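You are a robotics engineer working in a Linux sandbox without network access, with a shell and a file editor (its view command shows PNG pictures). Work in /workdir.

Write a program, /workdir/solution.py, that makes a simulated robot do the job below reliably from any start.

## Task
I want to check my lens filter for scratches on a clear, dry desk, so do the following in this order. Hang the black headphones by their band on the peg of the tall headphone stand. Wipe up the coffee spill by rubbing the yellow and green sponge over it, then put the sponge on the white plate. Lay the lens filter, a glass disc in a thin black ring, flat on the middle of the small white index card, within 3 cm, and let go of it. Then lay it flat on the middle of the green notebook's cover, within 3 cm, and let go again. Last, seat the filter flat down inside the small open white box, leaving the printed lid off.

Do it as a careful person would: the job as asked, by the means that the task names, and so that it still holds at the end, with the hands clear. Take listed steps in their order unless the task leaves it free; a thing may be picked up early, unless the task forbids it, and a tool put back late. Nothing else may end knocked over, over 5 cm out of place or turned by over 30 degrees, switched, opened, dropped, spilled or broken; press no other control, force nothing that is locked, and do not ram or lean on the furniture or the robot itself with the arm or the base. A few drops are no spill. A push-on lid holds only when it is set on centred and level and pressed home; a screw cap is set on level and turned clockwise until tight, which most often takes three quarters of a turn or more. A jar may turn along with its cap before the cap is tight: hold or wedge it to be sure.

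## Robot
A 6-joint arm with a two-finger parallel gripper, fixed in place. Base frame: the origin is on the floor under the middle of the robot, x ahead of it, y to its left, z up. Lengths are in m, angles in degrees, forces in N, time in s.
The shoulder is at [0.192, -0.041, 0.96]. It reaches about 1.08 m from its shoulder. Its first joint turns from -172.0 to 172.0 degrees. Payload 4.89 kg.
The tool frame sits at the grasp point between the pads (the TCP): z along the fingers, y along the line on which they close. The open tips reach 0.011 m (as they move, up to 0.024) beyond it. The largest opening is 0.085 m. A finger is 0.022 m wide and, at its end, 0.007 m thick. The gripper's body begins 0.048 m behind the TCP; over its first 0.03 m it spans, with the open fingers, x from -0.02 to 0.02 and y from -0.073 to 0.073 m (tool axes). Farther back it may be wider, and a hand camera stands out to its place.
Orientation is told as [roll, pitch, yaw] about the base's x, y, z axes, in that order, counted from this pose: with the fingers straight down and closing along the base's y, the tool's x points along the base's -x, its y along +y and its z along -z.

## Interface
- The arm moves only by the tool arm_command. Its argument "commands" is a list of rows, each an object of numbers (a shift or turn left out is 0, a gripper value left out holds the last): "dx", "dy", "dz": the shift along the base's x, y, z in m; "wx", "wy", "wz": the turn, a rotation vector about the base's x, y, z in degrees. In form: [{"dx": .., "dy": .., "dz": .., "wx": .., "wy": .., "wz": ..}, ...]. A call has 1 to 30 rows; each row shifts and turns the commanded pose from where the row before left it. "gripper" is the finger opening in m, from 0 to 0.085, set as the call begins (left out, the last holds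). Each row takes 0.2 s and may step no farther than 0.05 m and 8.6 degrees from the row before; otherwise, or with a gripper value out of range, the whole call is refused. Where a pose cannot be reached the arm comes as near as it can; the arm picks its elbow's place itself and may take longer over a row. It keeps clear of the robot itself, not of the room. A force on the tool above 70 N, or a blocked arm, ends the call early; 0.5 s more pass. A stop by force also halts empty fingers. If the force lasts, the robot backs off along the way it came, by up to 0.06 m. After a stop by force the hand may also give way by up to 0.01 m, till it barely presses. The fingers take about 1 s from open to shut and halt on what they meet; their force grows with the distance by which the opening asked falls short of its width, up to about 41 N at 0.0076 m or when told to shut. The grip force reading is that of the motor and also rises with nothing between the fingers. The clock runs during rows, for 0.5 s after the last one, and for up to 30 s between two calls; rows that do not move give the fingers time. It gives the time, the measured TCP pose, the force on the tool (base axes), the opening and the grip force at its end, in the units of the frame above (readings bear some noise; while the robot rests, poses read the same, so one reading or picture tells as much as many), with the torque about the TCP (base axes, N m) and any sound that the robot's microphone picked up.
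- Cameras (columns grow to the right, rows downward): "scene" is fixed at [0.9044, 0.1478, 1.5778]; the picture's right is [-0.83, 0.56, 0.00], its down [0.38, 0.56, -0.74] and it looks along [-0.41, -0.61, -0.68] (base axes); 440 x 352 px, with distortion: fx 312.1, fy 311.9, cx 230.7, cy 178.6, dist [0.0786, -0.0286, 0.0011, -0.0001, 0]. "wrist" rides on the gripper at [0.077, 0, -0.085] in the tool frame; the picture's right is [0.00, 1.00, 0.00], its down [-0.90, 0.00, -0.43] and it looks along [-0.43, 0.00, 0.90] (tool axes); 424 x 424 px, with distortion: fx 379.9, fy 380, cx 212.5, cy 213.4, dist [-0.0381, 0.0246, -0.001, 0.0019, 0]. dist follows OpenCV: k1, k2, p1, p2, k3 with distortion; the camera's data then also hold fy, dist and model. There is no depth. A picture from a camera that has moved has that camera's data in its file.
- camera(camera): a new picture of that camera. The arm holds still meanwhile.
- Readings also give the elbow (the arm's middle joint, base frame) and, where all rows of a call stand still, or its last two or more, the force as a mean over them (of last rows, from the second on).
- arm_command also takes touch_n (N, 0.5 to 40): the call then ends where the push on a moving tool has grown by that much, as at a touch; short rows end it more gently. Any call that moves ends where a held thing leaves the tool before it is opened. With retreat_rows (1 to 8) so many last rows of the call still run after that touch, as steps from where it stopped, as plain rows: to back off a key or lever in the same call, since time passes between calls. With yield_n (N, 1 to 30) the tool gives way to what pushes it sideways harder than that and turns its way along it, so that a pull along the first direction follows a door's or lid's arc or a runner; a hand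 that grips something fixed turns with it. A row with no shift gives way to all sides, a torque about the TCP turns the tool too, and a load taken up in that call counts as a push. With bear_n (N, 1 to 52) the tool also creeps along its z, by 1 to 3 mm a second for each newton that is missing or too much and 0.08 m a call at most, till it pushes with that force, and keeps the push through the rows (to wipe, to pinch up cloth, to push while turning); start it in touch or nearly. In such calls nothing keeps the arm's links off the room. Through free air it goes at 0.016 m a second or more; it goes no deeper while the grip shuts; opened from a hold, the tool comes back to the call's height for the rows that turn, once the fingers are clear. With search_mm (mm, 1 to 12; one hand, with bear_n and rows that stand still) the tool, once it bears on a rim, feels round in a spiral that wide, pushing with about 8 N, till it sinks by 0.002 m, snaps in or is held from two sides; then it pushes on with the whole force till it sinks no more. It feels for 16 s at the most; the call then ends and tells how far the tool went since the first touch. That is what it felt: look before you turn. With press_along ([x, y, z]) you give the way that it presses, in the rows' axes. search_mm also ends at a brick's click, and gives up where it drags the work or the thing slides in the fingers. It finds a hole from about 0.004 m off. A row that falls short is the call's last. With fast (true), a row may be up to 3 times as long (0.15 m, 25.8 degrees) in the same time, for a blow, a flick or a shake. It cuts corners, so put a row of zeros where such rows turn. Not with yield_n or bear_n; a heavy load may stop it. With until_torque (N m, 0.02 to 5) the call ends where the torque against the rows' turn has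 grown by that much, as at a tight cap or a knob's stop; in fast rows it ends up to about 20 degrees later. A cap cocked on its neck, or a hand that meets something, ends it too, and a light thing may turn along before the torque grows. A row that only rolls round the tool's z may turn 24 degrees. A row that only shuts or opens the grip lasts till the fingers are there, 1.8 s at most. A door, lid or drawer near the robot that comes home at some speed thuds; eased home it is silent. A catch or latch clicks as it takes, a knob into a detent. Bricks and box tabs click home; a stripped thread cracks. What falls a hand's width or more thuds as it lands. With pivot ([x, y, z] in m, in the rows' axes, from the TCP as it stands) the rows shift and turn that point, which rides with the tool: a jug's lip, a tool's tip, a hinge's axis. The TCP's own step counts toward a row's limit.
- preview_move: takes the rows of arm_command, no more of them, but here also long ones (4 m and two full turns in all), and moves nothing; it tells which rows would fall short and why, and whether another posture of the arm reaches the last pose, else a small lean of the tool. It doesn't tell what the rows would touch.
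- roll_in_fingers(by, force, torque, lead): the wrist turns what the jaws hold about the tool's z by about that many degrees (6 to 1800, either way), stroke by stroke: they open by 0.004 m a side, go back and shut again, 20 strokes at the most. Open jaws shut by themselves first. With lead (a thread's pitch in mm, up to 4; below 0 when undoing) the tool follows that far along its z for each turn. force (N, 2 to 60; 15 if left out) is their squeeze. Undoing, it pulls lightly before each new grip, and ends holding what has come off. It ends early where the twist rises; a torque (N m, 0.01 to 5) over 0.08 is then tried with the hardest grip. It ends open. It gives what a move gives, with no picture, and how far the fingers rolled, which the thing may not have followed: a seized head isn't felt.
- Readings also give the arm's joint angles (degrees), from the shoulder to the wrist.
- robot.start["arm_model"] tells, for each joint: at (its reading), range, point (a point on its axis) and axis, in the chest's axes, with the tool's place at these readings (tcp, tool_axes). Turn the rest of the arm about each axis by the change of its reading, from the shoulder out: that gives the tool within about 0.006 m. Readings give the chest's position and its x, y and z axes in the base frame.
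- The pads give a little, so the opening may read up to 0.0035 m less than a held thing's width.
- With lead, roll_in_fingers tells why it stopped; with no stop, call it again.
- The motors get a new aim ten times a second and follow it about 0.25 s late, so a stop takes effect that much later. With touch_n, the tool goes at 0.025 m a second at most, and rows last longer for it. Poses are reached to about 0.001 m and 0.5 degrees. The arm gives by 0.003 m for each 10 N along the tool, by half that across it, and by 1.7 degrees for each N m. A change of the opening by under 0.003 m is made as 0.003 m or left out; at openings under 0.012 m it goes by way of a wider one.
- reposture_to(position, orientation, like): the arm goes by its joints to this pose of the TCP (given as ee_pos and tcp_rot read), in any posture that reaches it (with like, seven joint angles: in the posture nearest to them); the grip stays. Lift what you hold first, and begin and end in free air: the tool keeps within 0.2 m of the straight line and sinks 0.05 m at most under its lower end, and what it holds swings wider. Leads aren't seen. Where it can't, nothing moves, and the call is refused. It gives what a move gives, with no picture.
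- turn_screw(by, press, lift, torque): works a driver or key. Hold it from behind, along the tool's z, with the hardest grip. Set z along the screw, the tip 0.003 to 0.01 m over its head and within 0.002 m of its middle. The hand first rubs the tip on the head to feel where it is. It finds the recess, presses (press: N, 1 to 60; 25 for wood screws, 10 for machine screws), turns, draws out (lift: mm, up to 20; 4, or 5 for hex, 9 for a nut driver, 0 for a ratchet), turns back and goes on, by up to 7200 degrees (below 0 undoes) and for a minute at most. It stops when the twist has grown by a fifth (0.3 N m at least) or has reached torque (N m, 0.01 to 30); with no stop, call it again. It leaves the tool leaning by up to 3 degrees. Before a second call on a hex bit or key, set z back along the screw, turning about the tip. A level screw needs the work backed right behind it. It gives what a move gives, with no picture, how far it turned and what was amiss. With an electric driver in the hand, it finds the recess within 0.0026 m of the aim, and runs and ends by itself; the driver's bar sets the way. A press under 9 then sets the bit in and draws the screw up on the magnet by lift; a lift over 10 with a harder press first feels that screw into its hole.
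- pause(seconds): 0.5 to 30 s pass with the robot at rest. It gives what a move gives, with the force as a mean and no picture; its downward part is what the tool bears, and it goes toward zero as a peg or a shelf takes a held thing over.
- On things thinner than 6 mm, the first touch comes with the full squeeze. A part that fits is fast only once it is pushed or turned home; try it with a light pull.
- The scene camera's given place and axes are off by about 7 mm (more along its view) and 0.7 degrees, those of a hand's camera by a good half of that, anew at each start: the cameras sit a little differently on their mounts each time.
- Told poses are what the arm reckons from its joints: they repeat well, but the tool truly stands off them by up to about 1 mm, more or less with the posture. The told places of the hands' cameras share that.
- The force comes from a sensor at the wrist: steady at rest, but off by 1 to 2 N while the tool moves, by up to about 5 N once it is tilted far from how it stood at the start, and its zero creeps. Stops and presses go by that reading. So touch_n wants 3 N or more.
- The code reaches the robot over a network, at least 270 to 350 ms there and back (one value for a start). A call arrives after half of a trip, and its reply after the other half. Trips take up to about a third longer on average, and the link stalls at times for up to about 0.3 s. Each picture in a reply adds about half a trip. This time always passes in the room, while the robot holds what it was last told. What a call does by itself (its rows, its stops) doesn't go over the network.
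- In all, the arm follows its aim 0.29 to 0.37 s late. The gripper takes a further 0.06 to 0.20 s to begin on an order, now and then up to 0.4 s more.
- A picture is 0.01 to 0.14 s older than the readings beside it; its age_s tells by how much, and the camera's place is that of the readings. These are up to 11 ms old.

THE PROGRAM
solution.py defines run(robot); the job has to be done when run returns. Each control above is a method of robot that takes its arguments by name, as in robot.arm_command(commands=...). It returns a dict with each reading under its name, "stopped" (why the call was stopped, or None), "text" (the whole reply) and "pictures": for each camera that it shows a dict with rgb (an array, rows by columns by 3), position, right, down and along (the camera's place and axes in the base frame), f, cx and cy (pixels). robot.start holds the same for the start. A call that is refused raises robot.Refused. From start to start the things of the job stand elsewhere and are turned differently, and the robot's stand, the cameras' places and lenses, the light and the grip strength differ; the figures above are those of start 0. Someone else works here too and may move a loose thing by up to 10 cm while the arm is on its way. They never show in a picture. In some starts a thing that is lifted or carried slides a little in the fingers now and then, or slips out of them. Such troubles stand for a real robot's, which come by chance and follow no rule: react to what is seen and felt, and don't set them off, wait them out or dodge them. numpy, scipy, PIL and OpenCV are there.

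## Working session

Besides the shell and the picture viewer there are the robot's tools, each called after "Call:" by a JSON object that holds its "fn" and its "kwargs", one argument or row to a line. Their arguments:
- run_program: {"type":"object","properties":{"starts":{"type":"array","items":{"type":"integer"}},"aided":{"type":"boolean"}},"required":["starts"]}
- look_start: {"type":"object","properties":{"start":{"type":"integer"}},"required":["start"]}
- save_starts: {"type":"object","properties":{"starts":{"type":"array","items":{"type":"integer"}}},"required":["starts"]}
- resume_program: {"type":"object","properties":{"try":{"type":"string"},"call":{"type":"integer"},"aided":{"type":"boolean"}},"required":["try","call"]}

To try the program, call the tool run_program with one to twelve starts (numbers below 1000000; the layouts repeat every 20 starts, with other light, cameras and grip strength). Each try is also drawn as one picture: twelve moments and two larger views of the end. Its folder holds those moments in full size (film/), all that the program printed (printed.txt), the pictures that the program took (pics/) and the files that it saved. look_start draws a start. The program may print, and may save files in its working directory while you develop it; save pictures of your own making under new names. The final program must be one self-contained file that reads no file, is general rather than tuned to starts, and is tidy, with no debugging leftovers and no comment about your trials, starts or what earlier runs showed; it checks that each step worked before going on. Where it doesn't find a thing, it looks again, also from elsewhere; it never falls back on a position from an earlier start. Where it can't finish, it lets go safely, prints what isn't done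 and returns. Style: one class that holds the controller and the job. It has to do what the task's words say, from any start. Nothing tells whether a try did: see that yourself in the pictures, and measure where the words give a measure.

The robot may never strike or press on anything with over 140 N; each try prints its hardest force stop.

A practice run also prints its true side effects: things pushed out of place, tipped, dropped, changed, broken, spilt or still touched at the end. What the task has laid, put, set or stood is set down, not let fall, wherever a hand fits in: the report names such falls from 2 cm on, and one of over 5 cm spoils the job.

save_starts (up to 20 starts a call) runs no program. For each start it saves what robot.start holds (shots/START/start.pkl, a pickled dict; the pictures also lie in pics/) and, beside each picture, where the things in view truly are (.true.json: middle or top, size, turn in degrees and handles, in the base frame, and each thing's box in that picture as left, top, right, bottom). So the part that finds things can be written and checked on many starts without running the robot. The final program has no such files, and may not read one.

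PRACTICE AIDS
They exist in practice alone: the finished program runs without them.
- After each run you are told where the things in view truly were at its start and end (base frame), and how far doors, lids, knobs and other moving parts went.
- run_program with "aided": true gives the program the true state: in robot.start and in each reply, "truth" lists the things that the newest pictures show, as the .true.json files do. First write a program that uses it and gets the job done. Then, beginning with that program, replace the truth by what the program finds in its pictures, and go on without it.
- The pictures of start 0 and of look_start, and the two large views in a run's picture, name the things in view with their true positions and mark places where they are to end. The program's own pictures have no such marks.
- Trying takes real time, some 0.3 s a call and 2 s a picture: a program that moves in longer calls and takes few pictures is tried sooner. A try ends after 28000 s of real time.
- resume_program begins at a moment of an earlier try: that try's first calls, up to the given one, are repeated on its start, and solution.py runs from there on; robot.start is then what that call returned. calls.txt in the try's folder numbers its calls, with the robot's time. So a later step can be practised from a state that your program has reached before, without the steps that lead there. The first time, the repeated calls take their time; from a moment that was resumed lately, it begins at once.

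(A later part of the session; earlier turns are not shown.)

View /workdir/tmp/a.png

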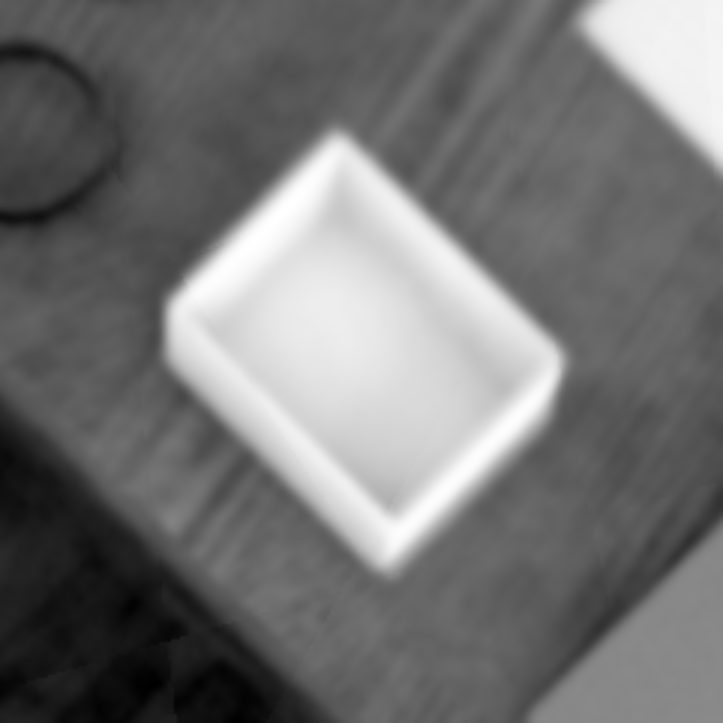

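```bash
cd /workdir && ls && wc -l src/*.py && cat build.sh && cat src/00_head.py src/10_shapes.py
```

```text
__pycache__
audit.py
base.py
build.sh
cache.py
dev.py
drop.py
e1.py
e2.py
e3.py
e4.py
ed.py
fake.py
fit1.py
fit2.py
hull.py
log.txt
pics
runs
shots
solution.py
src
src_029
start0
stub.py
t_320.py
t_ba.py
t_before.py
t_cal.py
t_crop.py
t_dbg.py
t_dbg2.py
t_dims.py
t_fil.py
t_find.py
t_flip.py
t_flip2.py
t_fp.py
t_l2.py
t_lead.py
t_lean.py
t_left.py
t_light.py
t_plan.py
t_ring.py
t_show.py
t_sp.py
t_spill.py
t_spill2.py
t_st.py
t_stand.py
t_stand2.py
t_sv.py
t_tf.py
t_tf2.py
t_tf3.py
t_tf4.py
t_wplan.py
tmp
tools.py
views.pkl
  136 src/00_head.py
  126 src/10_shapes.py
  206 src/20_arm.py
  110 src/30_cam.py
  116 src/35_calib.py
  270 src/40_find.py
   96 src/50_hand.py
  175 src/60_head.py
  182 src/70_wipe.py
  170 src/80_filter.py
   42 src/90_job.py
 1629 total
#!/bin/bash
# usage: build.sh [devfile]  -> solution.py
cd /workdir; cat src/*.py > solution.py; [ -n "$1" ] && cat "$@" >> solution.py; python -m py_compile solution.py && wc -l solution.py
"""Hang up the headphones, wipe up the spill, and take the lens filter to card, notebook and box."""
import itertools
from types import SimpleNamespace as Record

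import cv2
import numpy as np
from scipy.optimize import least_squares
from scipy.spatial import ConvexHull, cKDTree
from scipy.spatial.transform import Rotation

UP = np.array([0.0, 0.0, 1.0])
FINGERS_DOWN = np.diag([-1.0, 1.0, -1.0])
ROW_KEYS = ("dx", "dy", "dz", "wx", "wy", "wz")

# The arm's links (m) and the joint ranges that keep it clear of itself and its mast (degrees).
UPPER_ARM, FOREARM, SIDE_OFFSET, WRIST_LINK, TOOL_LENGTH = 0.425, 0.392, 0.134, 0.1, 0.242
JOINT_LOW = np.array([-109.5, -50.0, 12.0, -55.0, 25.0, -170.0])
JOINT_HIGH = np.array([165.0, 100.0, 156.0, 268.0, 155.0, 170.0])
OPEN = 0.085

# The wrist camera in the tool frame: its place and its right, down and viewing axes.
CAMERA_PLACE = np.array([0.077, 0.0, -0.085])
CAMERA_AXES = np.array([[0.0, 1.0, 0.0], [-0.9027, 0.0, -0.4303], [-0.4303, 0.0, 0.9027]])

USUAL_DESK_HEIGHT = 0.75


def unit(v):
    v = np.asarray(v, float)
    return v / np.maximum(np.linalg.norm(v, axis=-1, keepdims=True), 1e-12)


def dot(a, b):
    return np.sum(a * b, axis=-1)


def turn(vector):
    """The rotation matrix of a rotation vector in degrees."""
    return Rotation.from_rotvec(np.array(vector, float), degrees=True).as_matrix()


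def turn_of(matrix):
    return Rotation.from_matrix(matrix).as_rotvec(degrees=True)


def heading(degrees):
    a = np.radians(degrees)
    return np.stack([np.cos(a), np.sin(a), np.zeros_like(a)], axis=-1)


def bearing(v):
    return np.degrees(np.arctan2(v[..., 1], v[..., 0]))


def level(v):
    return np.asarray(v, float) * [1.0, 1.0, 0.0]


def axes_from(z, x):
    """Right-handed axes (as columns) with the given z, and x as near as may be to the given x."""
    z, x = np.broadcast_arrays(unit(z), np.asarray(x, float))
    x = unit(x - z * dot(x, z)[..., None])
    return np.stack([x, np.cross(z, x), z], axis=-1)


def placed(pose, points):
    """Points given in a frame (place, axes), told in that frame's parent."""
    return np.asarray(points, float) @ pose[1].T + pose[0]


def within(pose, points):
    return (np.asarray(points, float) - pose[0]) @ pose[1]


def compose(outer, inner):
    """A pose that is given within another, told in that one's parent; either may be a stack of poses."""
    return outer[0] + (outer[1] @ np.asarray(inner[0], float)[..., None])[..., 0], outer[1] @ inner[1]


def zip_poses(poses):
    return np.array([pose[0] for pose in poses]), np.array([pose[1] for pose in poses])


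def picked(poses, index):
    return poses[0][index], poses[1][index]


def inverse(pose):
    return -pose[0] @ pose[1], pose[1].T


def grid(*values):
    """All combinations of the values, one array for each argument."""
    return [g.ravel() for g in np.meshgrid(*[np.asarray(v, float) for v in values], indexing="ij")]


def thinned(points, cell):
    """One of the points for each cell that they fill."""
    return points[np.unique(np.round(points / cell), axis=0, return_index=True)[1]]


def grown(points, by):
    """The points, each with a level ring of others round it."""
    return np.vstack([points] + [points + by * heading(side) for side in np.arange(0.0, 360.0, 45.0)])


def distances(points, others, most):
    """How far each point is from the nearest of the others, up to a limit."""
    tree = cKDTree(others, balanced_tree=False, compact_nodes=False)
    return np.minimum(tree.query(points, distance_upper_bound=most)[0], most)


def inside_by(outline, points):
    """Seen from above: how far points lie inside the convex hull of other points."""
    sides = ConvexHull(outline[:, :2]).equations
    return -np.max(points[..., :2] @ sides[:, :2].T + sides[:, 2], axis=-1)


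def disc(width):
    return cv2.getStructuringElement(cv2.MORPH_ELLIPSE, (width, width))


def largest_patch(mask):
    labels = cv2.connectedComponents(np.uint8(mask))[1]
    return labels == np.bincount(labels[labels > 0]).argmax()


def raised(pose, by):
    return pose[0] + by * UP, pose[1]


def backed(pose, by):
    """A tool pose drawn back along the fingers."""
    return pose[0] - by * pose[1][..., 2], pose[1]


def slab(length, width, height, foot=0.0):
    return np.stack(grid([-length / 2, length / 2], [-width / 2, width / 2], [foot, height]), axis=-1)


def round_part(rings, axes=np.eye(3), centre=(0.0, 0.0, 0.0)):
    """The corners of a convex body of elliptic rings, each given as two radii and a place along z."""
    circle = heading(np.arange(0.0, 360.0, 15.0))
    return np.vstack([circle * [a, b, 0] + z * UP for a, b, z in rings]) @ axes.T + centre


def band_point(angle):
    """The middle of the lying headphones' band, and its direction, at an angle from its crown."""
    def point(a):
        return heading(a) * np.interp(a, *BAND[:, [0, 1]].T)[..., None] + UP * np.interp(a, *BAND[:, [0, 2]].T)[..., None]
    angle = np.asarray(angle, float)
    return point(angle), unit(point(angle + 8) - point(angle - 8))


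def cup_pose(cup):
    """An ear cup's middle and its axes: x along its length, y up, z through its faces."""
    return cup[:3], turn(UP * cup[3]) @ turn([90, 0, 0])


def headphone_parts():
    parts = []
    for first, last, steps, thickness, width in BAND_SECTIONS:
        middle, along = band_point(np.linspace(first, last, steps + 1))
        across = unit(np.cross(along, UP))
        corners = np.stack([middle + across * thickness * a + np.cross(across, along) * width * b
                            for a in (-0.5, 0.5) for b in (-0.5, 0.5)], axis=1)
        parts += [np.vstack(corners[i:i + 2]) for i in range(steps)]
    for cup in CUPS:
        rings = [(0.056 * size, 0.0425 * size, -np.sign(cup[1]) * out)
                 for size, out in ((0.88, -0.0207), (1.0, -0.016), (1.0, 0.0097), (0.69, 0.0207))]
        parts.append(round_part(rings, cup_pose(cup)[1], cup[:3]))
    return parts


# The lying headphones, x toward the band's crown. Band: angle, radius and height of its middle line;
# its bare and padded sections: angles, pieces, thickness and width; cups: middle and heading;
# crown: the place that rests on the peg, with x upward when they hang and z across the band.
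BAND = np.array([[-95, 0.090, 0.044], [-70, 0.093, 0.037], [-50, 0.086, 0.028], [-20, 0.084, 0.018],
                 [0, 0.082, 0.015], [20, 0.078, 0.016], [45, 0.074, 0.022], [65, 0.073, 0.030], [95, 0.092, 0.036]])
BAND_SECTIONS = [(-92, -53, 3, 0.004, 0.025), (-53, 64, 9, 0.0155, 0.03), (64, 92, 3, 0.004, 0.025)]
CUPS = np.array([[-0.047, -0.056, 0.0426, -21.3], [-0.0556, 0.0574, 0.0417, 13.6]])
CROWN = np.array([0.075, 0.0, 0.016]), turn([0, 0, 4]) @ turn([0, 12, 0])

# The stand, x from the peg's free end toward the post.
PEG_HEIGHT, PEG_RADIUS, PEG_END, POST_PLACE = 0.265, 0.011, -0.04, 0.04
ALONG_X = turn([0, 90, 0])
STAND_FOOT = round_part([(0.0633, 0.0633, 0.0), (0.0633, 0.0633, 0.01)])
STAND_POST = round_part([(0.007, 0.007, 0.01), (0.007, 0.007, 0.255)], centre=(POST_PLACE, 0, 0))
STAND_PEG = round_part([(PEG_RADIUS, PEG_RADIUS, x) for x in (PEG_END, 0.046)], ALONG_X, UP * PEG_HEIGHT)
STAND_LIP = round_part([(0.0157, 0.0157, x) for x in (PEG_END, PEG_END + 0.003)], ALONG_X, UP * (PEG_HEIGHT + 0.002))

# Weights on the logarithms of red, green and blue that make a colour stand out from the wooden desk.
SHADES = {"green": (-1, 1, 0), "white": (-1, 0, 2), "black": (-2, 0, 1), "dark": (-0.6, -0.9, 0.5),
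          "brown": (0.6, 0, -1), "not green": (0.5, -2, 0.5), "lime": (-0.5, 1, -0.5)}

# The small motions (m, degrees) by which a fit may move a thing: any, and those along the desk.
ANY_WAY = np.diag([0.001] * 3 + [0.5] * 3)
ON_DESK = ANY_WAY[[0, 1, 5]]


def skin(parts, spacing=0.01):
    """Points all over the faces of convex parts."""
    points = []
    for a, b, c in np.vstack([part[ConvexHull(part).simplices] for part in parts]):
        steps = np.linspace(0, 1, 2 + int(np.linalg.norm([b - a, c - a, c - b], axis=1).max() / spacing))
        u, v = grid(steps, steps)
        points.append((a + np.outer(u, b - a) + np.outer(v, c - a))[u + v < 1.001])
    return thinned(np.vstack(points), 0.6 * spacing)


def changed(record, **changes):
    return Record(**{**vars(record), **changes})


def shape_of(parts, shade, contrast, least, turns, height, more=()):
    """What a thing looks like, in a frame under its middle.

    Its convex parts, their shade and its usual step at their edge, the least share of the outline that
    pictures have to bear out, the range of turns that differ, its mean height and parts of other shades.
    """
    return Record(parts=parts, shade=shade, contrast=contrast, least=least, turns=turns, height=height,
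                  body=[*parts, *more], skin=skin([*parts, *more]))


def lying_headphones(rest, crown_roll):
    """The headphones' shape when they rest in that pose, with their crown as it is to hang."""
    shape = shape_of([placed(rest, part) for part in headphone_parts()], "black", 0.6, 0.4, 360, 0.035)
    return changed(shape, rest=rest, cup_skin=skin(shape.parts[-2:]),
                   crown=compose(rest, (CROWN[0], CROWN[1] @ turn([crown_roll, 0, 0]))))


SHAPES = {
    "notebook": shape_of([slab(0.21, 0.148, 0.013, 0.008)], "green", 0.4, 0.5, 180, 0.012,
                         [slab(0.21, 0.158, 0.012)]),
    "plate": shape_of([round_part([(0.06, 0.06, 0.0), (0.1013, 0.1013, 0.02)])], "white", 0.6, 0.6, 0, 0.018),
    "card": shape_of([slab(0.127, 0.076, 0.002)], "white", 0.6, 0.7, 180, 0.002),
    "box": shape_of([slab(0.104, 0.079, 0.031)], "white", 0.6, 0.72, 180, 0.018),
    "sponge": shape_of([slab(0.089, 0.061, 0.032, 0.024)], "green", 0.35, 0.6, 180, 0.03,
                       [slab(0.089, 0.061, 0.024)]),
    "stand": shape_of([STAND_FOOT, STAND_PEG, STAND_LIP], "black", 0.6, 0.55, 0, 0.008, [STAND_POST]),
    "headphones": lying_headphones((0 * UP, np.eye(3)), 0),
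    "filter": shape_of([round_part([(0.03, 0.03, 0.0), (0.03, 0.03, 0.007)])], "dark", 0.45, 0.7, 0, 0.004),
}
OVERTURNED = {
    "sponge": shape_of([slab(0.089, 0.061, 0.032)], "lime", 0.22, 0.6, 180, 0.03),
    "headphones": lying_headphones((0.071 * UP, turn([0, 18, 0]) @ turn([181.5, 0, 0])), 180),
}
LIP = shape_of([STAND_LIP], "black", 0.6, 0.55, 0, PEG_HEIGHT)
CARRIED = ("headphones", "sponge", "filter")
BAND_OPENING, CUP_OPENING, SPONGE_OPENING, FILTER_OPENING, LEAD_OPENING = 0.044, 0.075, 0.08, 0.075, 0.028
SPONGE_SIZE = np.array([0.089, 0.061])
CARRY_RISE = 0.12

# What other things may lie on: the half sizes of the surface, and its height over the desk.
SURFACES = {"notebook": (0.105, 0.074, 0.013), "card": (0.0635, 0.038, 0.002),
            "box": (0.049, 0.0365, 0.0035), "plate": (0.07, 0.07, 0.006)}

# The shade in which the filter's ring stands out from what lies under it, and by what step.
RING_LOOKS = {None: ("black", 0.5), "notebook": ("not green", 0.45), "card": ("dark", 0.5), "box": ("dark", 0.18),
              "plate": ("dark", 0.5), "mixed": ("dark", 0.28)}
```

```bash
cd /workdir && cat src/40_find.py
```

```text
    # ------------------------------------------------------------------ finding things

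    @staticmethod
    def shaded(view, shade):
        if shade not in view.maps:
            logs = np.log(cv2.GaussianBlur(np.float32(view.rgb), (0, 0), 0.7) + 12)
            view.maps[shade] = logs @ np.float32(SHADES[shade])
        return view.maps[shade]

    def sample(self, view, shade, pixels):
        """A shade's values at an array of pixels, and whether the picture shows them."""
        pixels = np.float32(pixels)
        shown = cv2.remap(np.uint8(self.unhidden(view)), pixels, None, cv2.INTER_NEAREST) > 0
        return cv2.remap(self.shaded(view, shade), pixels, None, cv2.INTER_LINEAR, borderMode=cv2.BORDER_REPLICATE), shown

    @staticmethod
    def lattice(centre, radius, cell):
        """A square of level places about a centre, in rows along x."""
        steps = np.arange(-round(radius / cell), round(radius / cell) + 1) * cell
        x, y = np.meshgrid(steps, steps)
        return np.stack([x, y, 0 * x], axis=-1) + centre

    def desk_map(self, views, shade, places):
        """The mean of a shade over the views at a lattice of places, and where any view shows it."""
        total, weight = np.zeros((2, *places.shape[:2]), np.float32)
        for view in views:
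            values, shown = self.sample(view, shade, self.project(view, places))
            sight = places - view.place
            sharpness = shown * np.abs(sight[..., 2]) ** 2 / dot(sight, sight) ** 3
            total += sharpness * values
            weight += sharpness
        return total / np.maximum(weight, 1e-6), weight > 0

    def bare_desk_map(self, views, shade, places):
        """A desk map that leaves out what the known things cover or hide."""
        parts = [placed(pose, part) for name, pose in self.things.items() if name != self.held
                 for part in self.shapes[name].body]
        masked = []
        for view in views:
            covered = self.silhouette(view, [part for part in parts if ((part - view.place) @ view.axes[2]).min() > 0.02])
            masked.append(changed(view, maps={"unhidden": self.unhidden(view) & (cv2.dilate(covered, disc(7)) == 0)}))
        return self.desk_map(masked, shade, places)

    def likely_poses(self, shape, views, centre, radius, count, cell=0.004):
        """The poses within a radius at which the shape's footprint stands out most from the desk."""
        size = np.linalg.norm(shape.skin[:, :2], axis=1).max() + 0.025
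        places = self.lattice(centre + UP * shape.height, radius + size, cell)
        values, shown = self.desk_map(views, shape.shade, places)
        layers, half = np.float32(np.dstack([values * shown, shown])), int(size / cell)
        yaws, scores = np.arange(0.0, max(shape.turns, 1), 12.0), []
        for yaw in yaws:
            inside = np.zeros((2 * half + 1,) * 2, np.uint8)
            for part in [part for part in shape.parts if part[:, 2].max() < 0.1]:
                corners = (part @ turn(UP * yaw).T)[:, :2] / cell + half
                cv2.fillConvexPoly(inside, cv2.convexHull(np.int32(np.round(corners))), 1)
            around = (cv2.distanceTransform(1 - inside, cv2.DIST_L2, 3) < 0.02 / cell) & (inside == 0)
            sums = [cv2.filter2D(layers, -1, np.float32(k / k.sum()), borderType=cv2.BORDER_CONSTANT)
                    for k in (inside, around)]
            inner, outer = [s[..., 0] / np.maximum(s[..., 1], 0.01) for s in sums]
            scores.append((inner - outer) * np.clip(2.5 * np.minimum(sums[0][..., 1], sums[1][..., 1]) - 1, 0, 1))
        scores = np.array(scores) * (np.linalg.norm(level(places - centre), axis=-1) <= radius)
        poses = []
        for _ in range(count):
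            k, row, column = np.unravel_index(scores.argmax(), scores.shape)
            if scores[k, row, column] < 0.2 * shape.contrast:
                break
            poses.append((places[row, column] - UP * shape.height, turn(UP * yaws[k])))
            alike = np.abs((yaws - yaws[k] + 180) % 360 - 180) < (45 if shape.turns == 360 else 181)
            scores[alike[:, None, None] & (np.linalg.norm(places - places[row, column], axis=-1) < 0.04)] = 0
        return poses

    def outline(self, view, parts):
        """Points on the outline of convex parts in a view, with their outward normals in the picture."""
        parts = [part for part in parts if ((part - view.place) @ view.axes[2]).min() > 0.015]
        points, normals = [np.zeros((0, 3))], [np.zeros((0, 2))]
        for part in parts:
            pixels = self.project(view, part)
            ring = cv2.convexHull(np.float32(pixels), returnPoints=False)[:, 0]
            ring = np.r_[ring, ring[0]]
            edges = np.diff(pixels[ring], axis=0)
            lengths = np.r_[0, np.cumsum(np.linalg.norm(edges, axis=1))]
            marks = np.arange(1.0, lengths[-1], max(3.0, lengths[-1] / 150))
            points.append(np.stack([np.interp(marks, lengths, c) for c in part[ring].T], axis=-1))
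            normals.append(unit(edges[np.searchsorted(lengths, marks) - 1][:, ::-1] * [1, -1]))
        points, normals = np.vstack(points), np.vstack(normals)
        if len(parts) > 1 and len(points):
            beside = np.float32(self.project(view, points) + 2.5 * normals)[None]
            free = cv2.remap(self.silhouette(view, parts), beside, None, cv2.INTER_NEAREST)[0] == 0
            points, normals = points[free], normals[free]
        return points, normals

    def edge_offsets(self, view, shape, points, normals, reach):
        """For outline points: how many pixels out the picture's edge lies, its strength, and if it shows."""
        scale = view.matrix[0, 0] / np.linalg.norm(points - view.place, axis=1)
        step = np.maximum(reach * scale / 6, 0.75)
        marks = np.arange(-8, 9)
        pixels = self.project(view, points)[:, None] + (step[:, None] * marks)[..., None] * normals[:, None]
        values, shown = self.sample(view, shape.shade, pixels)
        drop = (values[:, :-4] + values[:, 1:-3] - values[:, 3:-1] - values[:, 4:]) / 2
        best = np.clip((np.minimum(drop, 2 * shape.contrast + 0.2 * drop) * np.exp(-(marks[2:-2] / 6) ** 2)).argmax(axis=1), 1, 11)
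        before, peak, after = [drop[np.arange(len(drop)), best + i] for i in (-1, 0, 1)]
        between = np.clip((after - before) / np.maximum(2 * (2 * peak - before - after), 1e-3), -1, 1)
        return (best - 6 + between) * step, np.clip(peak / shape.contrast, 0, 1), shown[:, 4:-4].all(axis=1), scale

    def fit(self, shape, views, pose, freedom=ON_DESK, reaches=(0.012, 0.008, 0.005, 0.003, 0.003), stiffness=0.0):
        """Moves a shape till its outline lies on the pictures' edges.

        The rows of freedom are the small shifts and turns, in the shape's own frame, that it may make;
        stiffness holds it to the pose that it begins with.
        Gives the pose; support: the share of the outline that the pictures bear out; seen: the share that
        the best one shows; merit: over 1 for a fit to be believed; and rank: to choose among such fits.
        """
        def moved(x):
            motion = x @ freedom
            return compose(pose, (motion[:3], turn(motion[3:])))

        support, seen, gone = 0.0, [], np.zeros(len(freedom))
        for reach in reaches:
            slopes, offsets, weights, borne, seen = [], [], [], [], []
            for view in views:
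                points, normals = self.outline(view, [placed(pose, part) for part in shape.parts])
                if not len(points):
                    continue
                offset, strength, shown, scale = self.edge_offsets(view, shape, points, normals, reach)
                seen.append(shown.mean())
                own, pixels = within(pose, points[shown]), self.project(view, points[shown])
                slopes.append(np.stack([dot(self.project(view, placed(moved(x), own)) - pixels, normals[shown])
                                        for x in np.eye(len(freedom))], axis=-1))
                offsets.append(offset[shown])
                closeness = 1 / (1 + (offset / np.maximum(0.4 * reach * scale, 1.0)) ** 2)
                weights.append((strength ** 2 * closeness)[shown])
                borne.append((strength * (np.abs(offset) < np.maximum(0.0025 * scale, 1.6)))[shown])
            if sum(map(len, offsets)) < 15:
                return Record(shape=shape, pose=pose, support=0.0, seen=0.0, merit=0.0, rank=0.0)
            slopes, offsets, weights = np.vstack(slopes), np.concatenate(offsets), np.concatenate(weights)
            support = np.concatenate(borne).mean()
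            weighted = slopes.T * weights
            change = np.linalg.solve(weighted @ slopes + (0.3 + stiffness) * np.eye(len(freedom)),
                                     weighted @ offsets - stiffness * gone)
            pose, gone = moved(change), gone + change
        return Record(shape=shape, pose=pose, support=support, seen=max(seen),
                      merit=support * min(max(seen) / 0.5, 1.0) / shape.least, rank=support * (1 - 0.15 / sum(seen)))

    def views_showing(self, views, point):
        return [view for view in views if self.sample(view, "black", self.project(view, point)[None, None])[1][0, 0]]

    def surface_under(self, place):
        """The name of the uppermost thing at a place that others may lie on, or None for the bare desk."""
        names = [name for name, (x, y, _) in SURFACES.items()
                 if name in self.things and np.all(np.abs(within(self.things[name], place)[:2]) < (x, y))]
        return max(names, key=lambda name: SURFACES[name][2], default=None)

    def at_rest(self, name, pose):
        """A thing's pose when it lies level on whatever is under that place."""
        base = self.surface_under(pose[0]) if name in ("filter", "sponge") else None
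        return level(pose[0]) + UP * (self.desk + (SURFACES[base][2] if base else 0.0)), turn(UP * bearing(pose[1][:, 0]))

    def is_propped(self, name, pose):
        """Whether a thing in that pose is tilted, or higher than what is known to lie under it."""
        return pose[1][2, 2] < np.cos(np.radians(5)) or pose[0][2] > self.at_rest(name, pose)[0][2] + 0.004

    def shape_at(self, name, pose):
        """What a thing looks like when it lies in that pose."""
        if name == "filter":
            shade, contrast = RING_LOOKS["mixed" if self.is_propped(name, pose) else self.surface_under(pose[0])]
            return changed(SHAPES[name], shade=shade, contrast=contrast)
        return self.shapes[name]

    def adopt(self, name, fit):
        self.things[name], self.shapes[name] = fit.pose, fit.shape

    def fit_stand(self, views, pose):
        """Fits the stand's round foot first, and then the way that its peg points."""
        shape = SHAPES["stand"]
        place = self.fit(changed(shape, parts=[STAND_FOOT]), views, pose).pose[0]
        facings = [turn(UP * (bearing(place - self.shoulder) + off)) for off in range(-80, 81, 20)]
        fits = [self.fit(shape, views, (place, axes), reaches=(0.01, 0.004)) for axes in facings]
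        return self.fit(shape, views, (place, max(fits, key=lambda fit: fit.support).pose[1]))

    def fits_near(self, name, views, pose, may_lean):
        """Fits of a thing near a pose, for each way that it may lie; it leans only if that fits much better."""
        if name == "stand":
            return [self.fit_stand(views, pose)]
        shapes = [SHAPES[name], OVERTURNED[name]] if name in OVERTURNED else [self.shape_at(name, pose)]
        fits = [self.fit(shape, views, pose) for shape in shapes]
        for flat in list(fits) if may_lean else []:
            shape = self.shape_at(name, raised(flat.pose, 0.01)) if name == "filter" else flat.shape
            fit = self.fit(shape, views, flat.pose, ANY_WAY, np.repeat([0.016, 0.012, 0.008, 0.005, 0.003], 2))
            if fit.support > flat.support + 0.08 and self.is_propped(name, fit.pose):
                fits.append(fit)
        return fits

    def search(self, name, views, centre, radius, count=5, may_lean=False):
        """The best fit of a thing that lies within a radius of a place, or None."""
        fits = []
        for pose in self.likely_poses(SHAPES[name], views, level(centre) + UP * self.desk, radius, count):
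            pose = self.at_rest(name, pose)
            fits += self.fits_near(name, self.views_showing(views, pose[0]), pose, may_lean)
            if any(fit.seen > 0.8 and fit.support > 0.92 for fit in fits):
                break
        return max([fit for fit in fits if fit.merit > 1], key=lambda fit: fit.rank, default=None)

    def notice(self, name, views, radius=0.14):
        """Brings a thing's pose up to date. Gives how far it has moved, or None if the views don't show it."""
        before = self.things[name]
        fit = self.fit(self.shape_at(name, before), views, before)
        if fit.merit < 1.15:
            other = self.search(name, views, before[0], radius, may_lean=name in CARRIED and len(views) > 1)
            fit = other if other and other.merit > fit.merit else fit
        if fit.merit <= 1:
            return None
        self.adopt(name, fit)
        period = max(fit.shape.turns, 1)
        swing = np.linalg.norm(turn_of(fit.pose[1] @ before[1].T)) % period
        return np.linalg.norm(fit.pose[0] - before[0]) + 0.001 * min(swing, period - swing)

    def still_there(self, name, view, least=0.55):
        """Whether a close view, as far as it shows a thing's place, finds it there; refines its pose if so."""
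        fit = self.fit(self.shape_at(name, self.things[name]), [view], self.things[name], stiffness=0.5)
        if fit.seen > 0.1 and fit.support < least:
            return False
        self.things[name] = fit.pose
        return True

    def search_desk(self, names, views):
        """Looks for things anywhere within the arm's reach; gives the names of those not found."""
        fits = {name: self.search(name, views, self.shoulder, 1.1, 5 if name == "stand" else 50) for name in names}
        for name in filter(fits.get, names):
            self.adopt(name, fits[name])
        return [name for name in names if not fits[name]]

    def find(self, name, distance=0.3):
        """Looks for a thing where it was last, then from farther off, then everywhere; gives the views.

        What the hand carries may have fallen and lie propped up, so that is looked at from two sides.
        """
        views, wanted = [], 2 if name in CARRIED else 1
        for far in [distance] * wanted + [0.42, 0.5]:
            views += filter(None, [self.look_at(self.things[name][0], far, views,
                                                above_centre=16.0 if self.held else 5.0)])
            if len(views) >= wanted and self.notice(name, views[-2:], 0.14 if far == distance else 0.3) is not None:
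                return views[-2:]
        views = self.survey()
        if self.search_desk([name], views):
            raise RuntimeError(f"the {name} can no longer be seen")
        return views

    def take_stock(self):
        """Finds the desk, the things of the job and what stands in the way."""
        views, missing = [], list(SHAPES)
        for shift in (0.0, 13.0, -13.0):
            views += self.survey(shift)
            self.calibrate(views)
            missing = self.search_desk(missing, views)
            if not missing:
                break
        else:
            raise RuntimeError("not found: " + ", ".join(missing))
        ends = [self.things[name][0] + 0.2 * UP for name in ("stand", "headphones")]
        targets = [ends[0] + f * (ends[1] - ends[0]) for f in (0.15, 0.85)]
        sides = [bearing(targets[0] - self.shoulder) + offset for offset in (4, -28)]
        for side, target in [(0, 0), (0, 1), (1, 1), (1, 0)]:
            views += filter(None, [self.look_out(sides[side], targets[target])])
        self.calibrate(views)
        stand = self.search("stand", views[-4:], self.things["stand"][0], 0.14, 2)
        if stand:
            self.things["stand"] = stand.pose
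        self.map_clutter()
        return views
```

```bash
cd /workdir && cat src/20_arm.py src/30_cam.py
```

```text
class DeskJob:
    """The controller and the job. A pose is a pair: a place and a matrix whose columns are axes."""

    def __init__(self, robot):
        self.robot = robot
        self.read(robot.start)
        self.shoulder = np.array(robot.start["chest position"]) + robot.start["arm_model"]["point"][0]
        self.desk = USUAL_DESK_HEIGHT
        self.mount_error = np.zeros(6)
        self.features = self.clutter = self.desk_outline = np.zeros((0, 3))
        self.things, self.shapes, self.spill = {}, dict(SHAPES), None
        self.held = self.hold = self.held_gap = self.open_gap = None

    # ------------------------------------------------------------------ arm model

    def read(self, reply):
        self.reply = reply
        self.place = np.array(reply["ee_pos"], float)
        self.axes = Rotation.from_euler("xyz", reply["tcp_rot"], degrees=True).as_matrix() @ FINGERS_DOWN
        self.gap = float(reply["finger_gap"])
        self.force = np.array(reply["contact_force"], float)
        return reply

    @property
    def pose(self):
        return self.place, self.axes

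    def arm_plane(self, place, along):
        """The arm's forward and left directions, and the wrist link's, for tools pointing along."""
        wrist = place - TOOL_LENGTH * along - self.shoulder
        radius = np.maximum(np.hypot(wrist[..., 0], wrist[..., 1]), SIDE_OFFSET + 1e-3)
        forward = heading(bearing(wrist) - np.degrees(np.arcsin(SIDE_OFFSET / radius)))
        left = np.cross(UP, forward)
        return forward, left, unit(np.cross(along, left))

    def posture(self, place, axes):
        """Inverse kinematics, elbow up, for any number of tool poses; spare: degrees left to the nearest limit."""
        along, tool_x = axes[..., 2], axes[..., 0]
        forward, left, link = self.arm_plane(place, along)
        wrist = place - TOOL_LENGTH * along
        arm = wrist - WRIST_LINK * link - self.shoulder
        out, high = dot(arm, forward), arm[..., 2]
        bend = np.arccos(np.clip((out ** 2 + high ** 2 - UPPER_ARM ** 2 - FOREARM ** 2)
                                 / (2 * UPPER_ARM * FOREARM), -1, 1))
        lean = np.arctan2(out, high) - np.arctan2(FOREARM * np.sin(bend), UPPER_ARM + FOREARM * np.cos(bend))
        link_lean = (np.arctan2(dot(link, forward), link[..., 2]) + np.pi / 2) % (2 * np.pi) - np.pi / 2
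        joints = np.degrees(np.stack([
            np.arctan2(forward[..., 1], forward[..., 0]), lean, bend, lean + bend + np.pi / 2 - link_lean,
            np.arccos(np.clip(dot(along, left), -1, 1)),
            np.arctan2(dot(np.cross(tool_x, link), along), -dot(tool_x, link))], axis=-1))
        past_mast = joints[..., 0] - JOINT_LOW[0] - 80 * np.maximum(0.33 - out, 0)
        spare = np.minimum(joints - JOINT_LOW, JOINT_HIGH - joints).min(axis=-1)
        return Record(
            joints=joints, left=left, link=link, wrist=wrist,
            elbow=self.shoulder + UPPER_ARM * (np.sin(lean)[..., None] * forward + np.cos(lean)[..., None] * UP),
            forearm_end=self.shoulder + out[..., None] * forward + high[..., None] * UP,
            spare=np.min([spare, past_mast, 200 * (out - 0.12)], axis=0))

    def roll_to(self, poses):
        """How far the last joint has to turn from here to each of the tool poses."""
        return self.posture(*poses).joints[..., 5] - self.posture(*self.pose).joints[5]

    def axes_with_roll(self, place, along, roll):
        """The tool's axes when it points along and the last joint stands at roll."""
        link = self.arm_plane(place, along)[2]
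        a = np.radians(roll)[..., None]
        return axes_from(along, -(link * np.cos(a) + np.cross(along, link) * np.sin(a)))

    @staticmethod
    def tip_length(gap):
        """How far the finger tips reach beyond the TCP at this opening."""
        return float(np.interp(gap, [0.0, 0.015, 0.04, 0.058, 0.067, 0.075, 0.085],
                               [0.0245, 0.0245, 0.0225, 0.0188, 0.0166, 0.0144, 0.011]))

    def hand_balls(self, gap):
        """Balls (x, y, z, radius) in the tool frame that cover the fingers (the first six), hand and camera."""
        pairs = [(gap / 2 + 0.004, self.tip_length(gap) - 0.011, 0.011), (gap / 2 + 0.008, -0.012, 0.013),
                 (gap / 2 + 0.016, -0.036, 0.017), (0.032 + gap / 4, -0.066, 0.022)]
        return np.array([(0, side * y, z, radius) for y, z, radius in pairs for side in (-1, 1)]
                        + [(0, 0, -0.085, 0.04), (0.05, 0, -0.11, 0.025), (0.08, 0, -0.097, 0.032)])

    def arm_balls(self, arm, along):
        """Centres and radii of balls that cover the links from the elbow to the flange."""
        centres = [arm.elbow + f * (arm.forearm_end - arm.elbow) for f in (0, 0.25, 0.5, 0.7, 0.85)]
        centres += [arm.forearm_end + d * arm.left for d in (-0.015, 0.06)]
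        centres += [arm.wrist - d * arm.link for d in (0.11, 0.055)]
        centres += [arm.wrist + d * along for d in (-0.02, 0.04, 0.1)]
        return np.stack(centres, axis=-2), np.array([0.06] + [0.043] * 4 + [0.056] * 3 + [0.049] * 2 + [0.043] * 2)

    def load_balls(self, name=None, hold=None):
        """Balls in the tool frame that cover a thing held in that way, or else what is held now."""
        name, hold = (name, hold) if name else (self.held, self.hold)
        if not name:
            return None
        points = placed(hold, thinned(self.shapes[name].skin, 0.03))
        return np.c_[points, np.full(len(points), 0.004 if name == "filter" else 0.012)]

    def skin_of(self, name):
        return placed(self.things[name], self.shapes[name].skin)

    def obstacle_points(self, skip=(), clutter=True):
        points = [self.skin_of(name) for name in self.things if name not in skip and name != self.held]
        return np.vstack([self.clutter if clutter else np.zeros((0, 3)), *points])

    def clearance(self, place, axes, gap=None, load=None, skip=()):
        """The least distance of arm, hand and load (balls in the tool frame) from what stands about.

        It is negative for poses out of reach. Nearness to the desk does not count for the fingers.
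        """
        place, axes = np.reshape(place, (-1, 3)), np.reshape(axes, (-1, 3, 3))
        arm = self.posture(place, axes)
        centres, radii = self.arm_balls(arm, axes[..., 2])
        least = np.min(centres[..., 2] - radii, axis=-1) - (self.desk + 0.02)
        balls = self.hand_balls(self.gap if gap is None else gap)
        if load is not None:
            balls = np.vstack([balls, load])
        centres = np.concatenate([centres, place[:, None] + balls[:, :3] @ axes.transpose(0, 2, 1)], axis=1)
        radii = np.r_[radii, balls[:, 3]]
        over_desk = (centres[..., 2] - radii - self.desk)[:, len(radii) - len(balls):]
        least = np.minimum(least, np.delete(over_desk, np.s_[:6], axis=1).min(axis=1))
        points = self.obstacle_points(skip)
        if len(points):
            distance = distances(centres, points, 0.12)
            least = np.minimum(least, np.min(distance - radii, axis=-1))
        return np.minimum(least, np.where(arm.spare >= 0, 0.06, 0.01 * (arm.spare - 1)))

    # ------------------------------------------------------------------ motion

    def between(self, start, end, step, swing):
        """Poses on a straight line, the tool turning the way that its last joint allows."""
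        ends = self.posture(*zip_poses([start, end])).joints
        angle = np.degrees(np.arccos(np.clip(start[1][:, 2] @ end[1][:, 2], -1, 1)))
        count = max(np.linalg.norm(end[0] - start[0]) / step, angle / swing, 1)
        while True:
            f = np.linspace(0, 1, int(np.ceil(count)) + 1)
            places = start[0] + f[:, None] * (end[0] - start[0])
            along = unit(start[1][:, 2] + f[:, None] * (end[1][:, 2] - start[1][:, 2]))
            axes = self.axes_with_roll(places, along, ends[0, 5] + f * (ends[1, 5] - ends[0, 5]))
            largest = np.linalg.norm(turn_of(axes[1:] @ axes[:-1].transpose(0, 2, 1)), axis=-1).max()
            if largest <= swing or count > 200:
                return places[1:], axes[1:]
            count = np.ceil(count) * min(largest / swing, 2.0) + 0.5

    def through(self, poses, step=0.04, swing=7.5):
        legs = [self.between(a, b, step, swing) for a, b in zip(poses, poses[1:])]
        return np.vstack([leg[0] for leg in legs]), np.vstack([leg[1] for leg in legs])

    def command(self, rows, **options):
        """Sends rows of six numbers; tells whether they all ran."""
        for first in range(0, len(rows), 30):
            commands = [dict(zip(ROW_KEYS, map(float, row))) for row in rows[first:first + 30]]
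            reply = self.read(self.robot.arm_command(commands=commands, **options))
            if self.load_is_lost() or reply["stopped"] or "out of reach" in reply["text"]:
                return False
        return True

    def follow(self, poses, step=0.04, swing=7.5, **options):
        """Moves through the poses on straight lines; tells whether nothing stopped the arm."""
        places, axes = self.through([self.pose, *poses], step, swing)
        places, axes = np.vstack([self.place, places]), np.vstack([self.axes[None], axes])
        rows = np.hstack([np.diff(places, axis=0), turn_of(axes[1:] @ axes[:-1].transpose(0, 2, 1))])
        return self.command(rows, **options)

    def shift(self, by, step=0.02, **options):
        return self.follow([(self.place + by, self.axes)], step, **options)

    def grip(self, gap):
        self.command(np.zeros((4, 6)), gripper=float(np.clip(gap, 0.0, OPEN)))

    def leave_mast(self):
        """Swings the arm away from its mast if it stands too close to fold."""
        short = JOINT_LOW[0] + 1.5 - self.posture(*self.pose).joints[0]
        if short > 0:
            swing = turn(UP * short)
            self.follow([(self.shoulder + swing @ (self.place - self.shoulder), swing @ self.axes)], touch_n=10)

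    def leeway(self, poses, gap=None, load=None, skip=()):
        """By how much the room along a way exceeds what is wanted: 3 cm, or less close to tight ends."""
        room = self.clearance(*self.through([poses[0], *poses], 0.015, 5.0), gap, load, skip)
        easing = 0.002 * np.arange(len(room)) - 0.004
        return np.min(room - np.minimum(0.03, np.minimum(room[0] + easing, room[-1] + easing[::-1]))), room

    def route(self, start, goal, load=None, skip=()):
        """Waypoints to the goal: straight if there is room, else raised or drawn in toward the robot."""
        best = -np.inf, None
        for rise, draw_in in [(0, 0), (0.04, 0), (0, 0.08), (0.08, 0), (0.08, 0.08), (0, 0.16), (0.16, 0.08),
                              (0.08, 0.16), (0.2, 0.2), (0.3, 0.12), (0.1, 0.28), (0.3, 0.28)]:
            vias = []
            for place, axes in (start, goal):
                out = level(place - self.shoulder)
                via = place - unit(out) * np.clip(np.linalg.norm(out) - 0.4, 0, draw_in)
                via[2] = max(place[2], min(place[2] + rise, self.desk + 0.45))
                vias.append((via, axes))
            for poses in ([vias[0], goal], [vias[1], goal], [*vias, goal]) if rise or draw_in else ([goal],):
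                leeway, room = self.leeway([start, *poses], load=load, skip=skip)
                if leeway >= 0 and room[-1] > 0:
                    return poses
                if leeway > best[0] and room[-1] > 0 and room.min() > min(0.012, room[0] - 0.004, room[-1] - 0.004):
                    best = leeway, poses
        return best[1]

    def travel(self, goal, skip=(), **options):
        """Moves to a pose with whatever is held; tells whether it got there."""
        poses = self.route(self.pose, goal, self.load_balls(), skip)
        pace = (0.025, 5.0) if self.held else (0.04, 7.5)
        return poses is not None and self.follow(poses, *pace, **options)
    # ------------------------------------------------------------------ pictures

    def view_of(self, picture):
        """A picture with its camera's geometry; a wrist picture also knows where the hand hides it."""
        view = Record(
            rgb=np.asarray(picture["rgb"]), told_place=np.array(picture["position"], float),
            told_axes=Rotation.from_matrix([picture[k] for k in ("right", "down", "along")]).as_matrix(),
            matrix=np.array([[picture["f"], 0, picture["cx"]],
                             [0, picture.get("fy", picture["f"]), picture["cy"]], [0, 0, 1.0]]),
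            dist=np.array(picture.get("dist", np.zeros(5)), float), tool=self.pose, gap=self.gap,
            load=[], maps={})
        view.place, view.axes = view.told_place, view.told_axes
        return view

    def correct(self, view, error):
        """Sets a wrist view's camera pose, given the error of the camera's mount."""
        view.place = view.told_place + error[:3] @ view.told_axes
        view.axes = Rotation.from_rotvec(error[3:]).as_matrix() @ view.told_axes
        return view

    def photograph(self):
        picture = self.robot.camera(camera="wrist")["pictures"]["wrist"]
        return self.mask_load(self.correct(self.view_of(picture), self.mount_error))

    def mask_load(self, view):
        """Tells a view what the load hides; a squeezed sponge bulges."""
        if self.held:
            bulge = 1.15 if self.held == "sponge" else 1.0
            view.load, view.maps = [placed(self.hold, bulge * part) for part in self.shapes[self.held].body], {}
        return view

    @staticmethod
    def project(view, points):
        c = (np.asarray(points, float) - view.place) @ view.axes.T
        depth = np.maximum(c[..., 2], 1e-3)
        x, y = c[..., 0] / depth, c[..., 1] / depth
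        k1, k2, p1, p2, k3 = view.dist
        r2 = np.minimum(x * x + y * y, 1.0)
        gain = 1 + r2 * (k1 + r2 * (k2 + r2 * k3))
        near = r2 < 1.0
        u = x * gain + near * (2 * p1 * x * y + p2 * (r2 + 2 * x * x))
        v = y * gain + near * (p1 * (r2 + 2 * y * y) + 2 * p2 * x * y)
        m = view.matrix
        return np.clip(np.stack([m[0, 0] * u + m[0, 2], m[1, 1] * v + m[1, 2]], axis=-1), -5e3, 5e3)

    @staticmethod
    def rays(view, pixels):
        flat = cv2.undistortPoints(np.asarray(pixels, float).reshape(-1, 1, 2), view.matrix, view.dist)[:, 0]
        return unit(np.c_[flat, np.ones(len(flat))] @ view.axes)

    def on_plane(self, view, pixels, height):
        rays = self.rays(view, pixels)
        return view.place + rays * ((height - view.place[2]) / np.minimum(rays[:, 2], -1e-3))[:, None]

    def camera_poses(self, places, target, roll, above_centre=0.0):
        """Tool poses that put the wrist camera at the places, with the target so far above its centre."""
        sight = unit(target - places)
        outward = unit(level(target - self.shoulder))
        down = axes_from(sight, outward + 0.7 * UP)
        a = np.radians(roll)[..., None]
        down = axes_from(sight, down[..., 0] * np.cos(a) + down[..., 1] * np.sin(a))[..., 0]
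        b = np.radians(above_centre)
        along, down = sight * np.cos(b) + down * np.sin(b), down * np.cos(b) - sight * np.sin(b)
        axes = np.stack([np.cross(down, along), down, along], axis=-1) @ CAMERA_AXES
        axes = axes_from(axes[..., 2], axes[..., 0])
        return places - axes @ CAMERA_PLACE, axes

    def look_from(self, places, costs, target, rolls=(0, -40, 40), above_centre=3.0):
        """A picture of the target from the cheapest of the camera places that the arm can take, or None."""
        which, roll = grid(range(len(places)), rolls)
        which = which.astype(int)
        places, axes = self.camera_poses(places[which], target, roll, above_centre)
        room = self.clearance(places, axes, self.gap if self.held else OPEN, self.load_balls())
        costs = costs[which] + np.abs(self.roll_to((places, axes))) / 900 + 10 * np.maximum(0.04 - room, 0)
        if self.held:
            costs += 8 * np.maximum(0.1 - inside_by(self.desk_outline, places), 0)
        for i in [i for i in np.argsort(costs) if room[i] > 0.02][:6]:
            if self.travel((places[i], axes[i])):
                if not self.held and self.gap < 0.06:
                    self.grip(OPEN)
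                return self.photograph()
        return None

    def look_at(self, target, distance, unlike=(), slant=0.0, above_centre=3.0):
        """A picture from about that far and that slant, from a side that other views did not take."""
        slants, sides, scales = grid([0.1, 12, 24, 36, 48, 60], np.arange(0, 360, 30), [1.0, 1.25, 1.6])
        away = heading(sides) * np.sin(np.radians(slants))[:, None] + UP * np.cos(np.radians(slants))[:, None]
        places = target + away * distance * scales[:, None]
        costs = np.abs(slants - slant) / 100 + (scales - 1) + 0.3 * np.linalg.norm(places - self.place, axis=1)
        for view in unlike:
            costs += 2 * np.maximum(0.5 - np.linalg.norm(away - unit(view.place - target), axis=1), 0)
        return self.look_from(places, costs, target, np.arange(-150, 181, 30), above_centre)

    def look_out(self, side, target, rolls=(0, -30, 30)):
        """A picture taken high up and close to the robot, as near as may be to a bearing."""
        offsets, radii = grid(np.arange(-40, 41, 4), [0.38, 0.42, 0.46])
        places = level(self.shoulder) + heading(side + offsets) * radii[:, None] + UP * (self.desk + 0.5)
        return self.look_from(places, np.abs(offsets) / 30 + radii, target, rolls)

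    def survey(self, shift=0.0):
        """Pictures of the work area that the scene camera watches."""
        scene = self.view_of(self.robot.start["pictures"]["scene"])
        ahead = bearing(self.on_plane(scene, [scene.matrix[:2, 2]], self.desk)[0] - self.shoulder) + shift
        stations = [(44, 60, 0.58, 0), (34, 38, 0.54, 0), (26, 22, 0.88, -150), (14, 16, 0.52, -60), (4, 8, 0.88, 0),
                    (0, -6, 0.52, 0), (-10, -28, 0.52, 40), (-16, -26, 0.88, 0), (-26, -44, 0.6, 0)]
        if bearing(turn(-ahead * UP) @ (self.place - self.shoulder)) < 0:
            stations.reverse()
        views = [self.look_out(ahead + side, level(self.shoulder) + heading(ahead + aim) * far + UP * self.desk,
                               (roll, roll - 20, roll + 20)) for side, aim, far, roll in stations]
        return [view for view in views if view]
```

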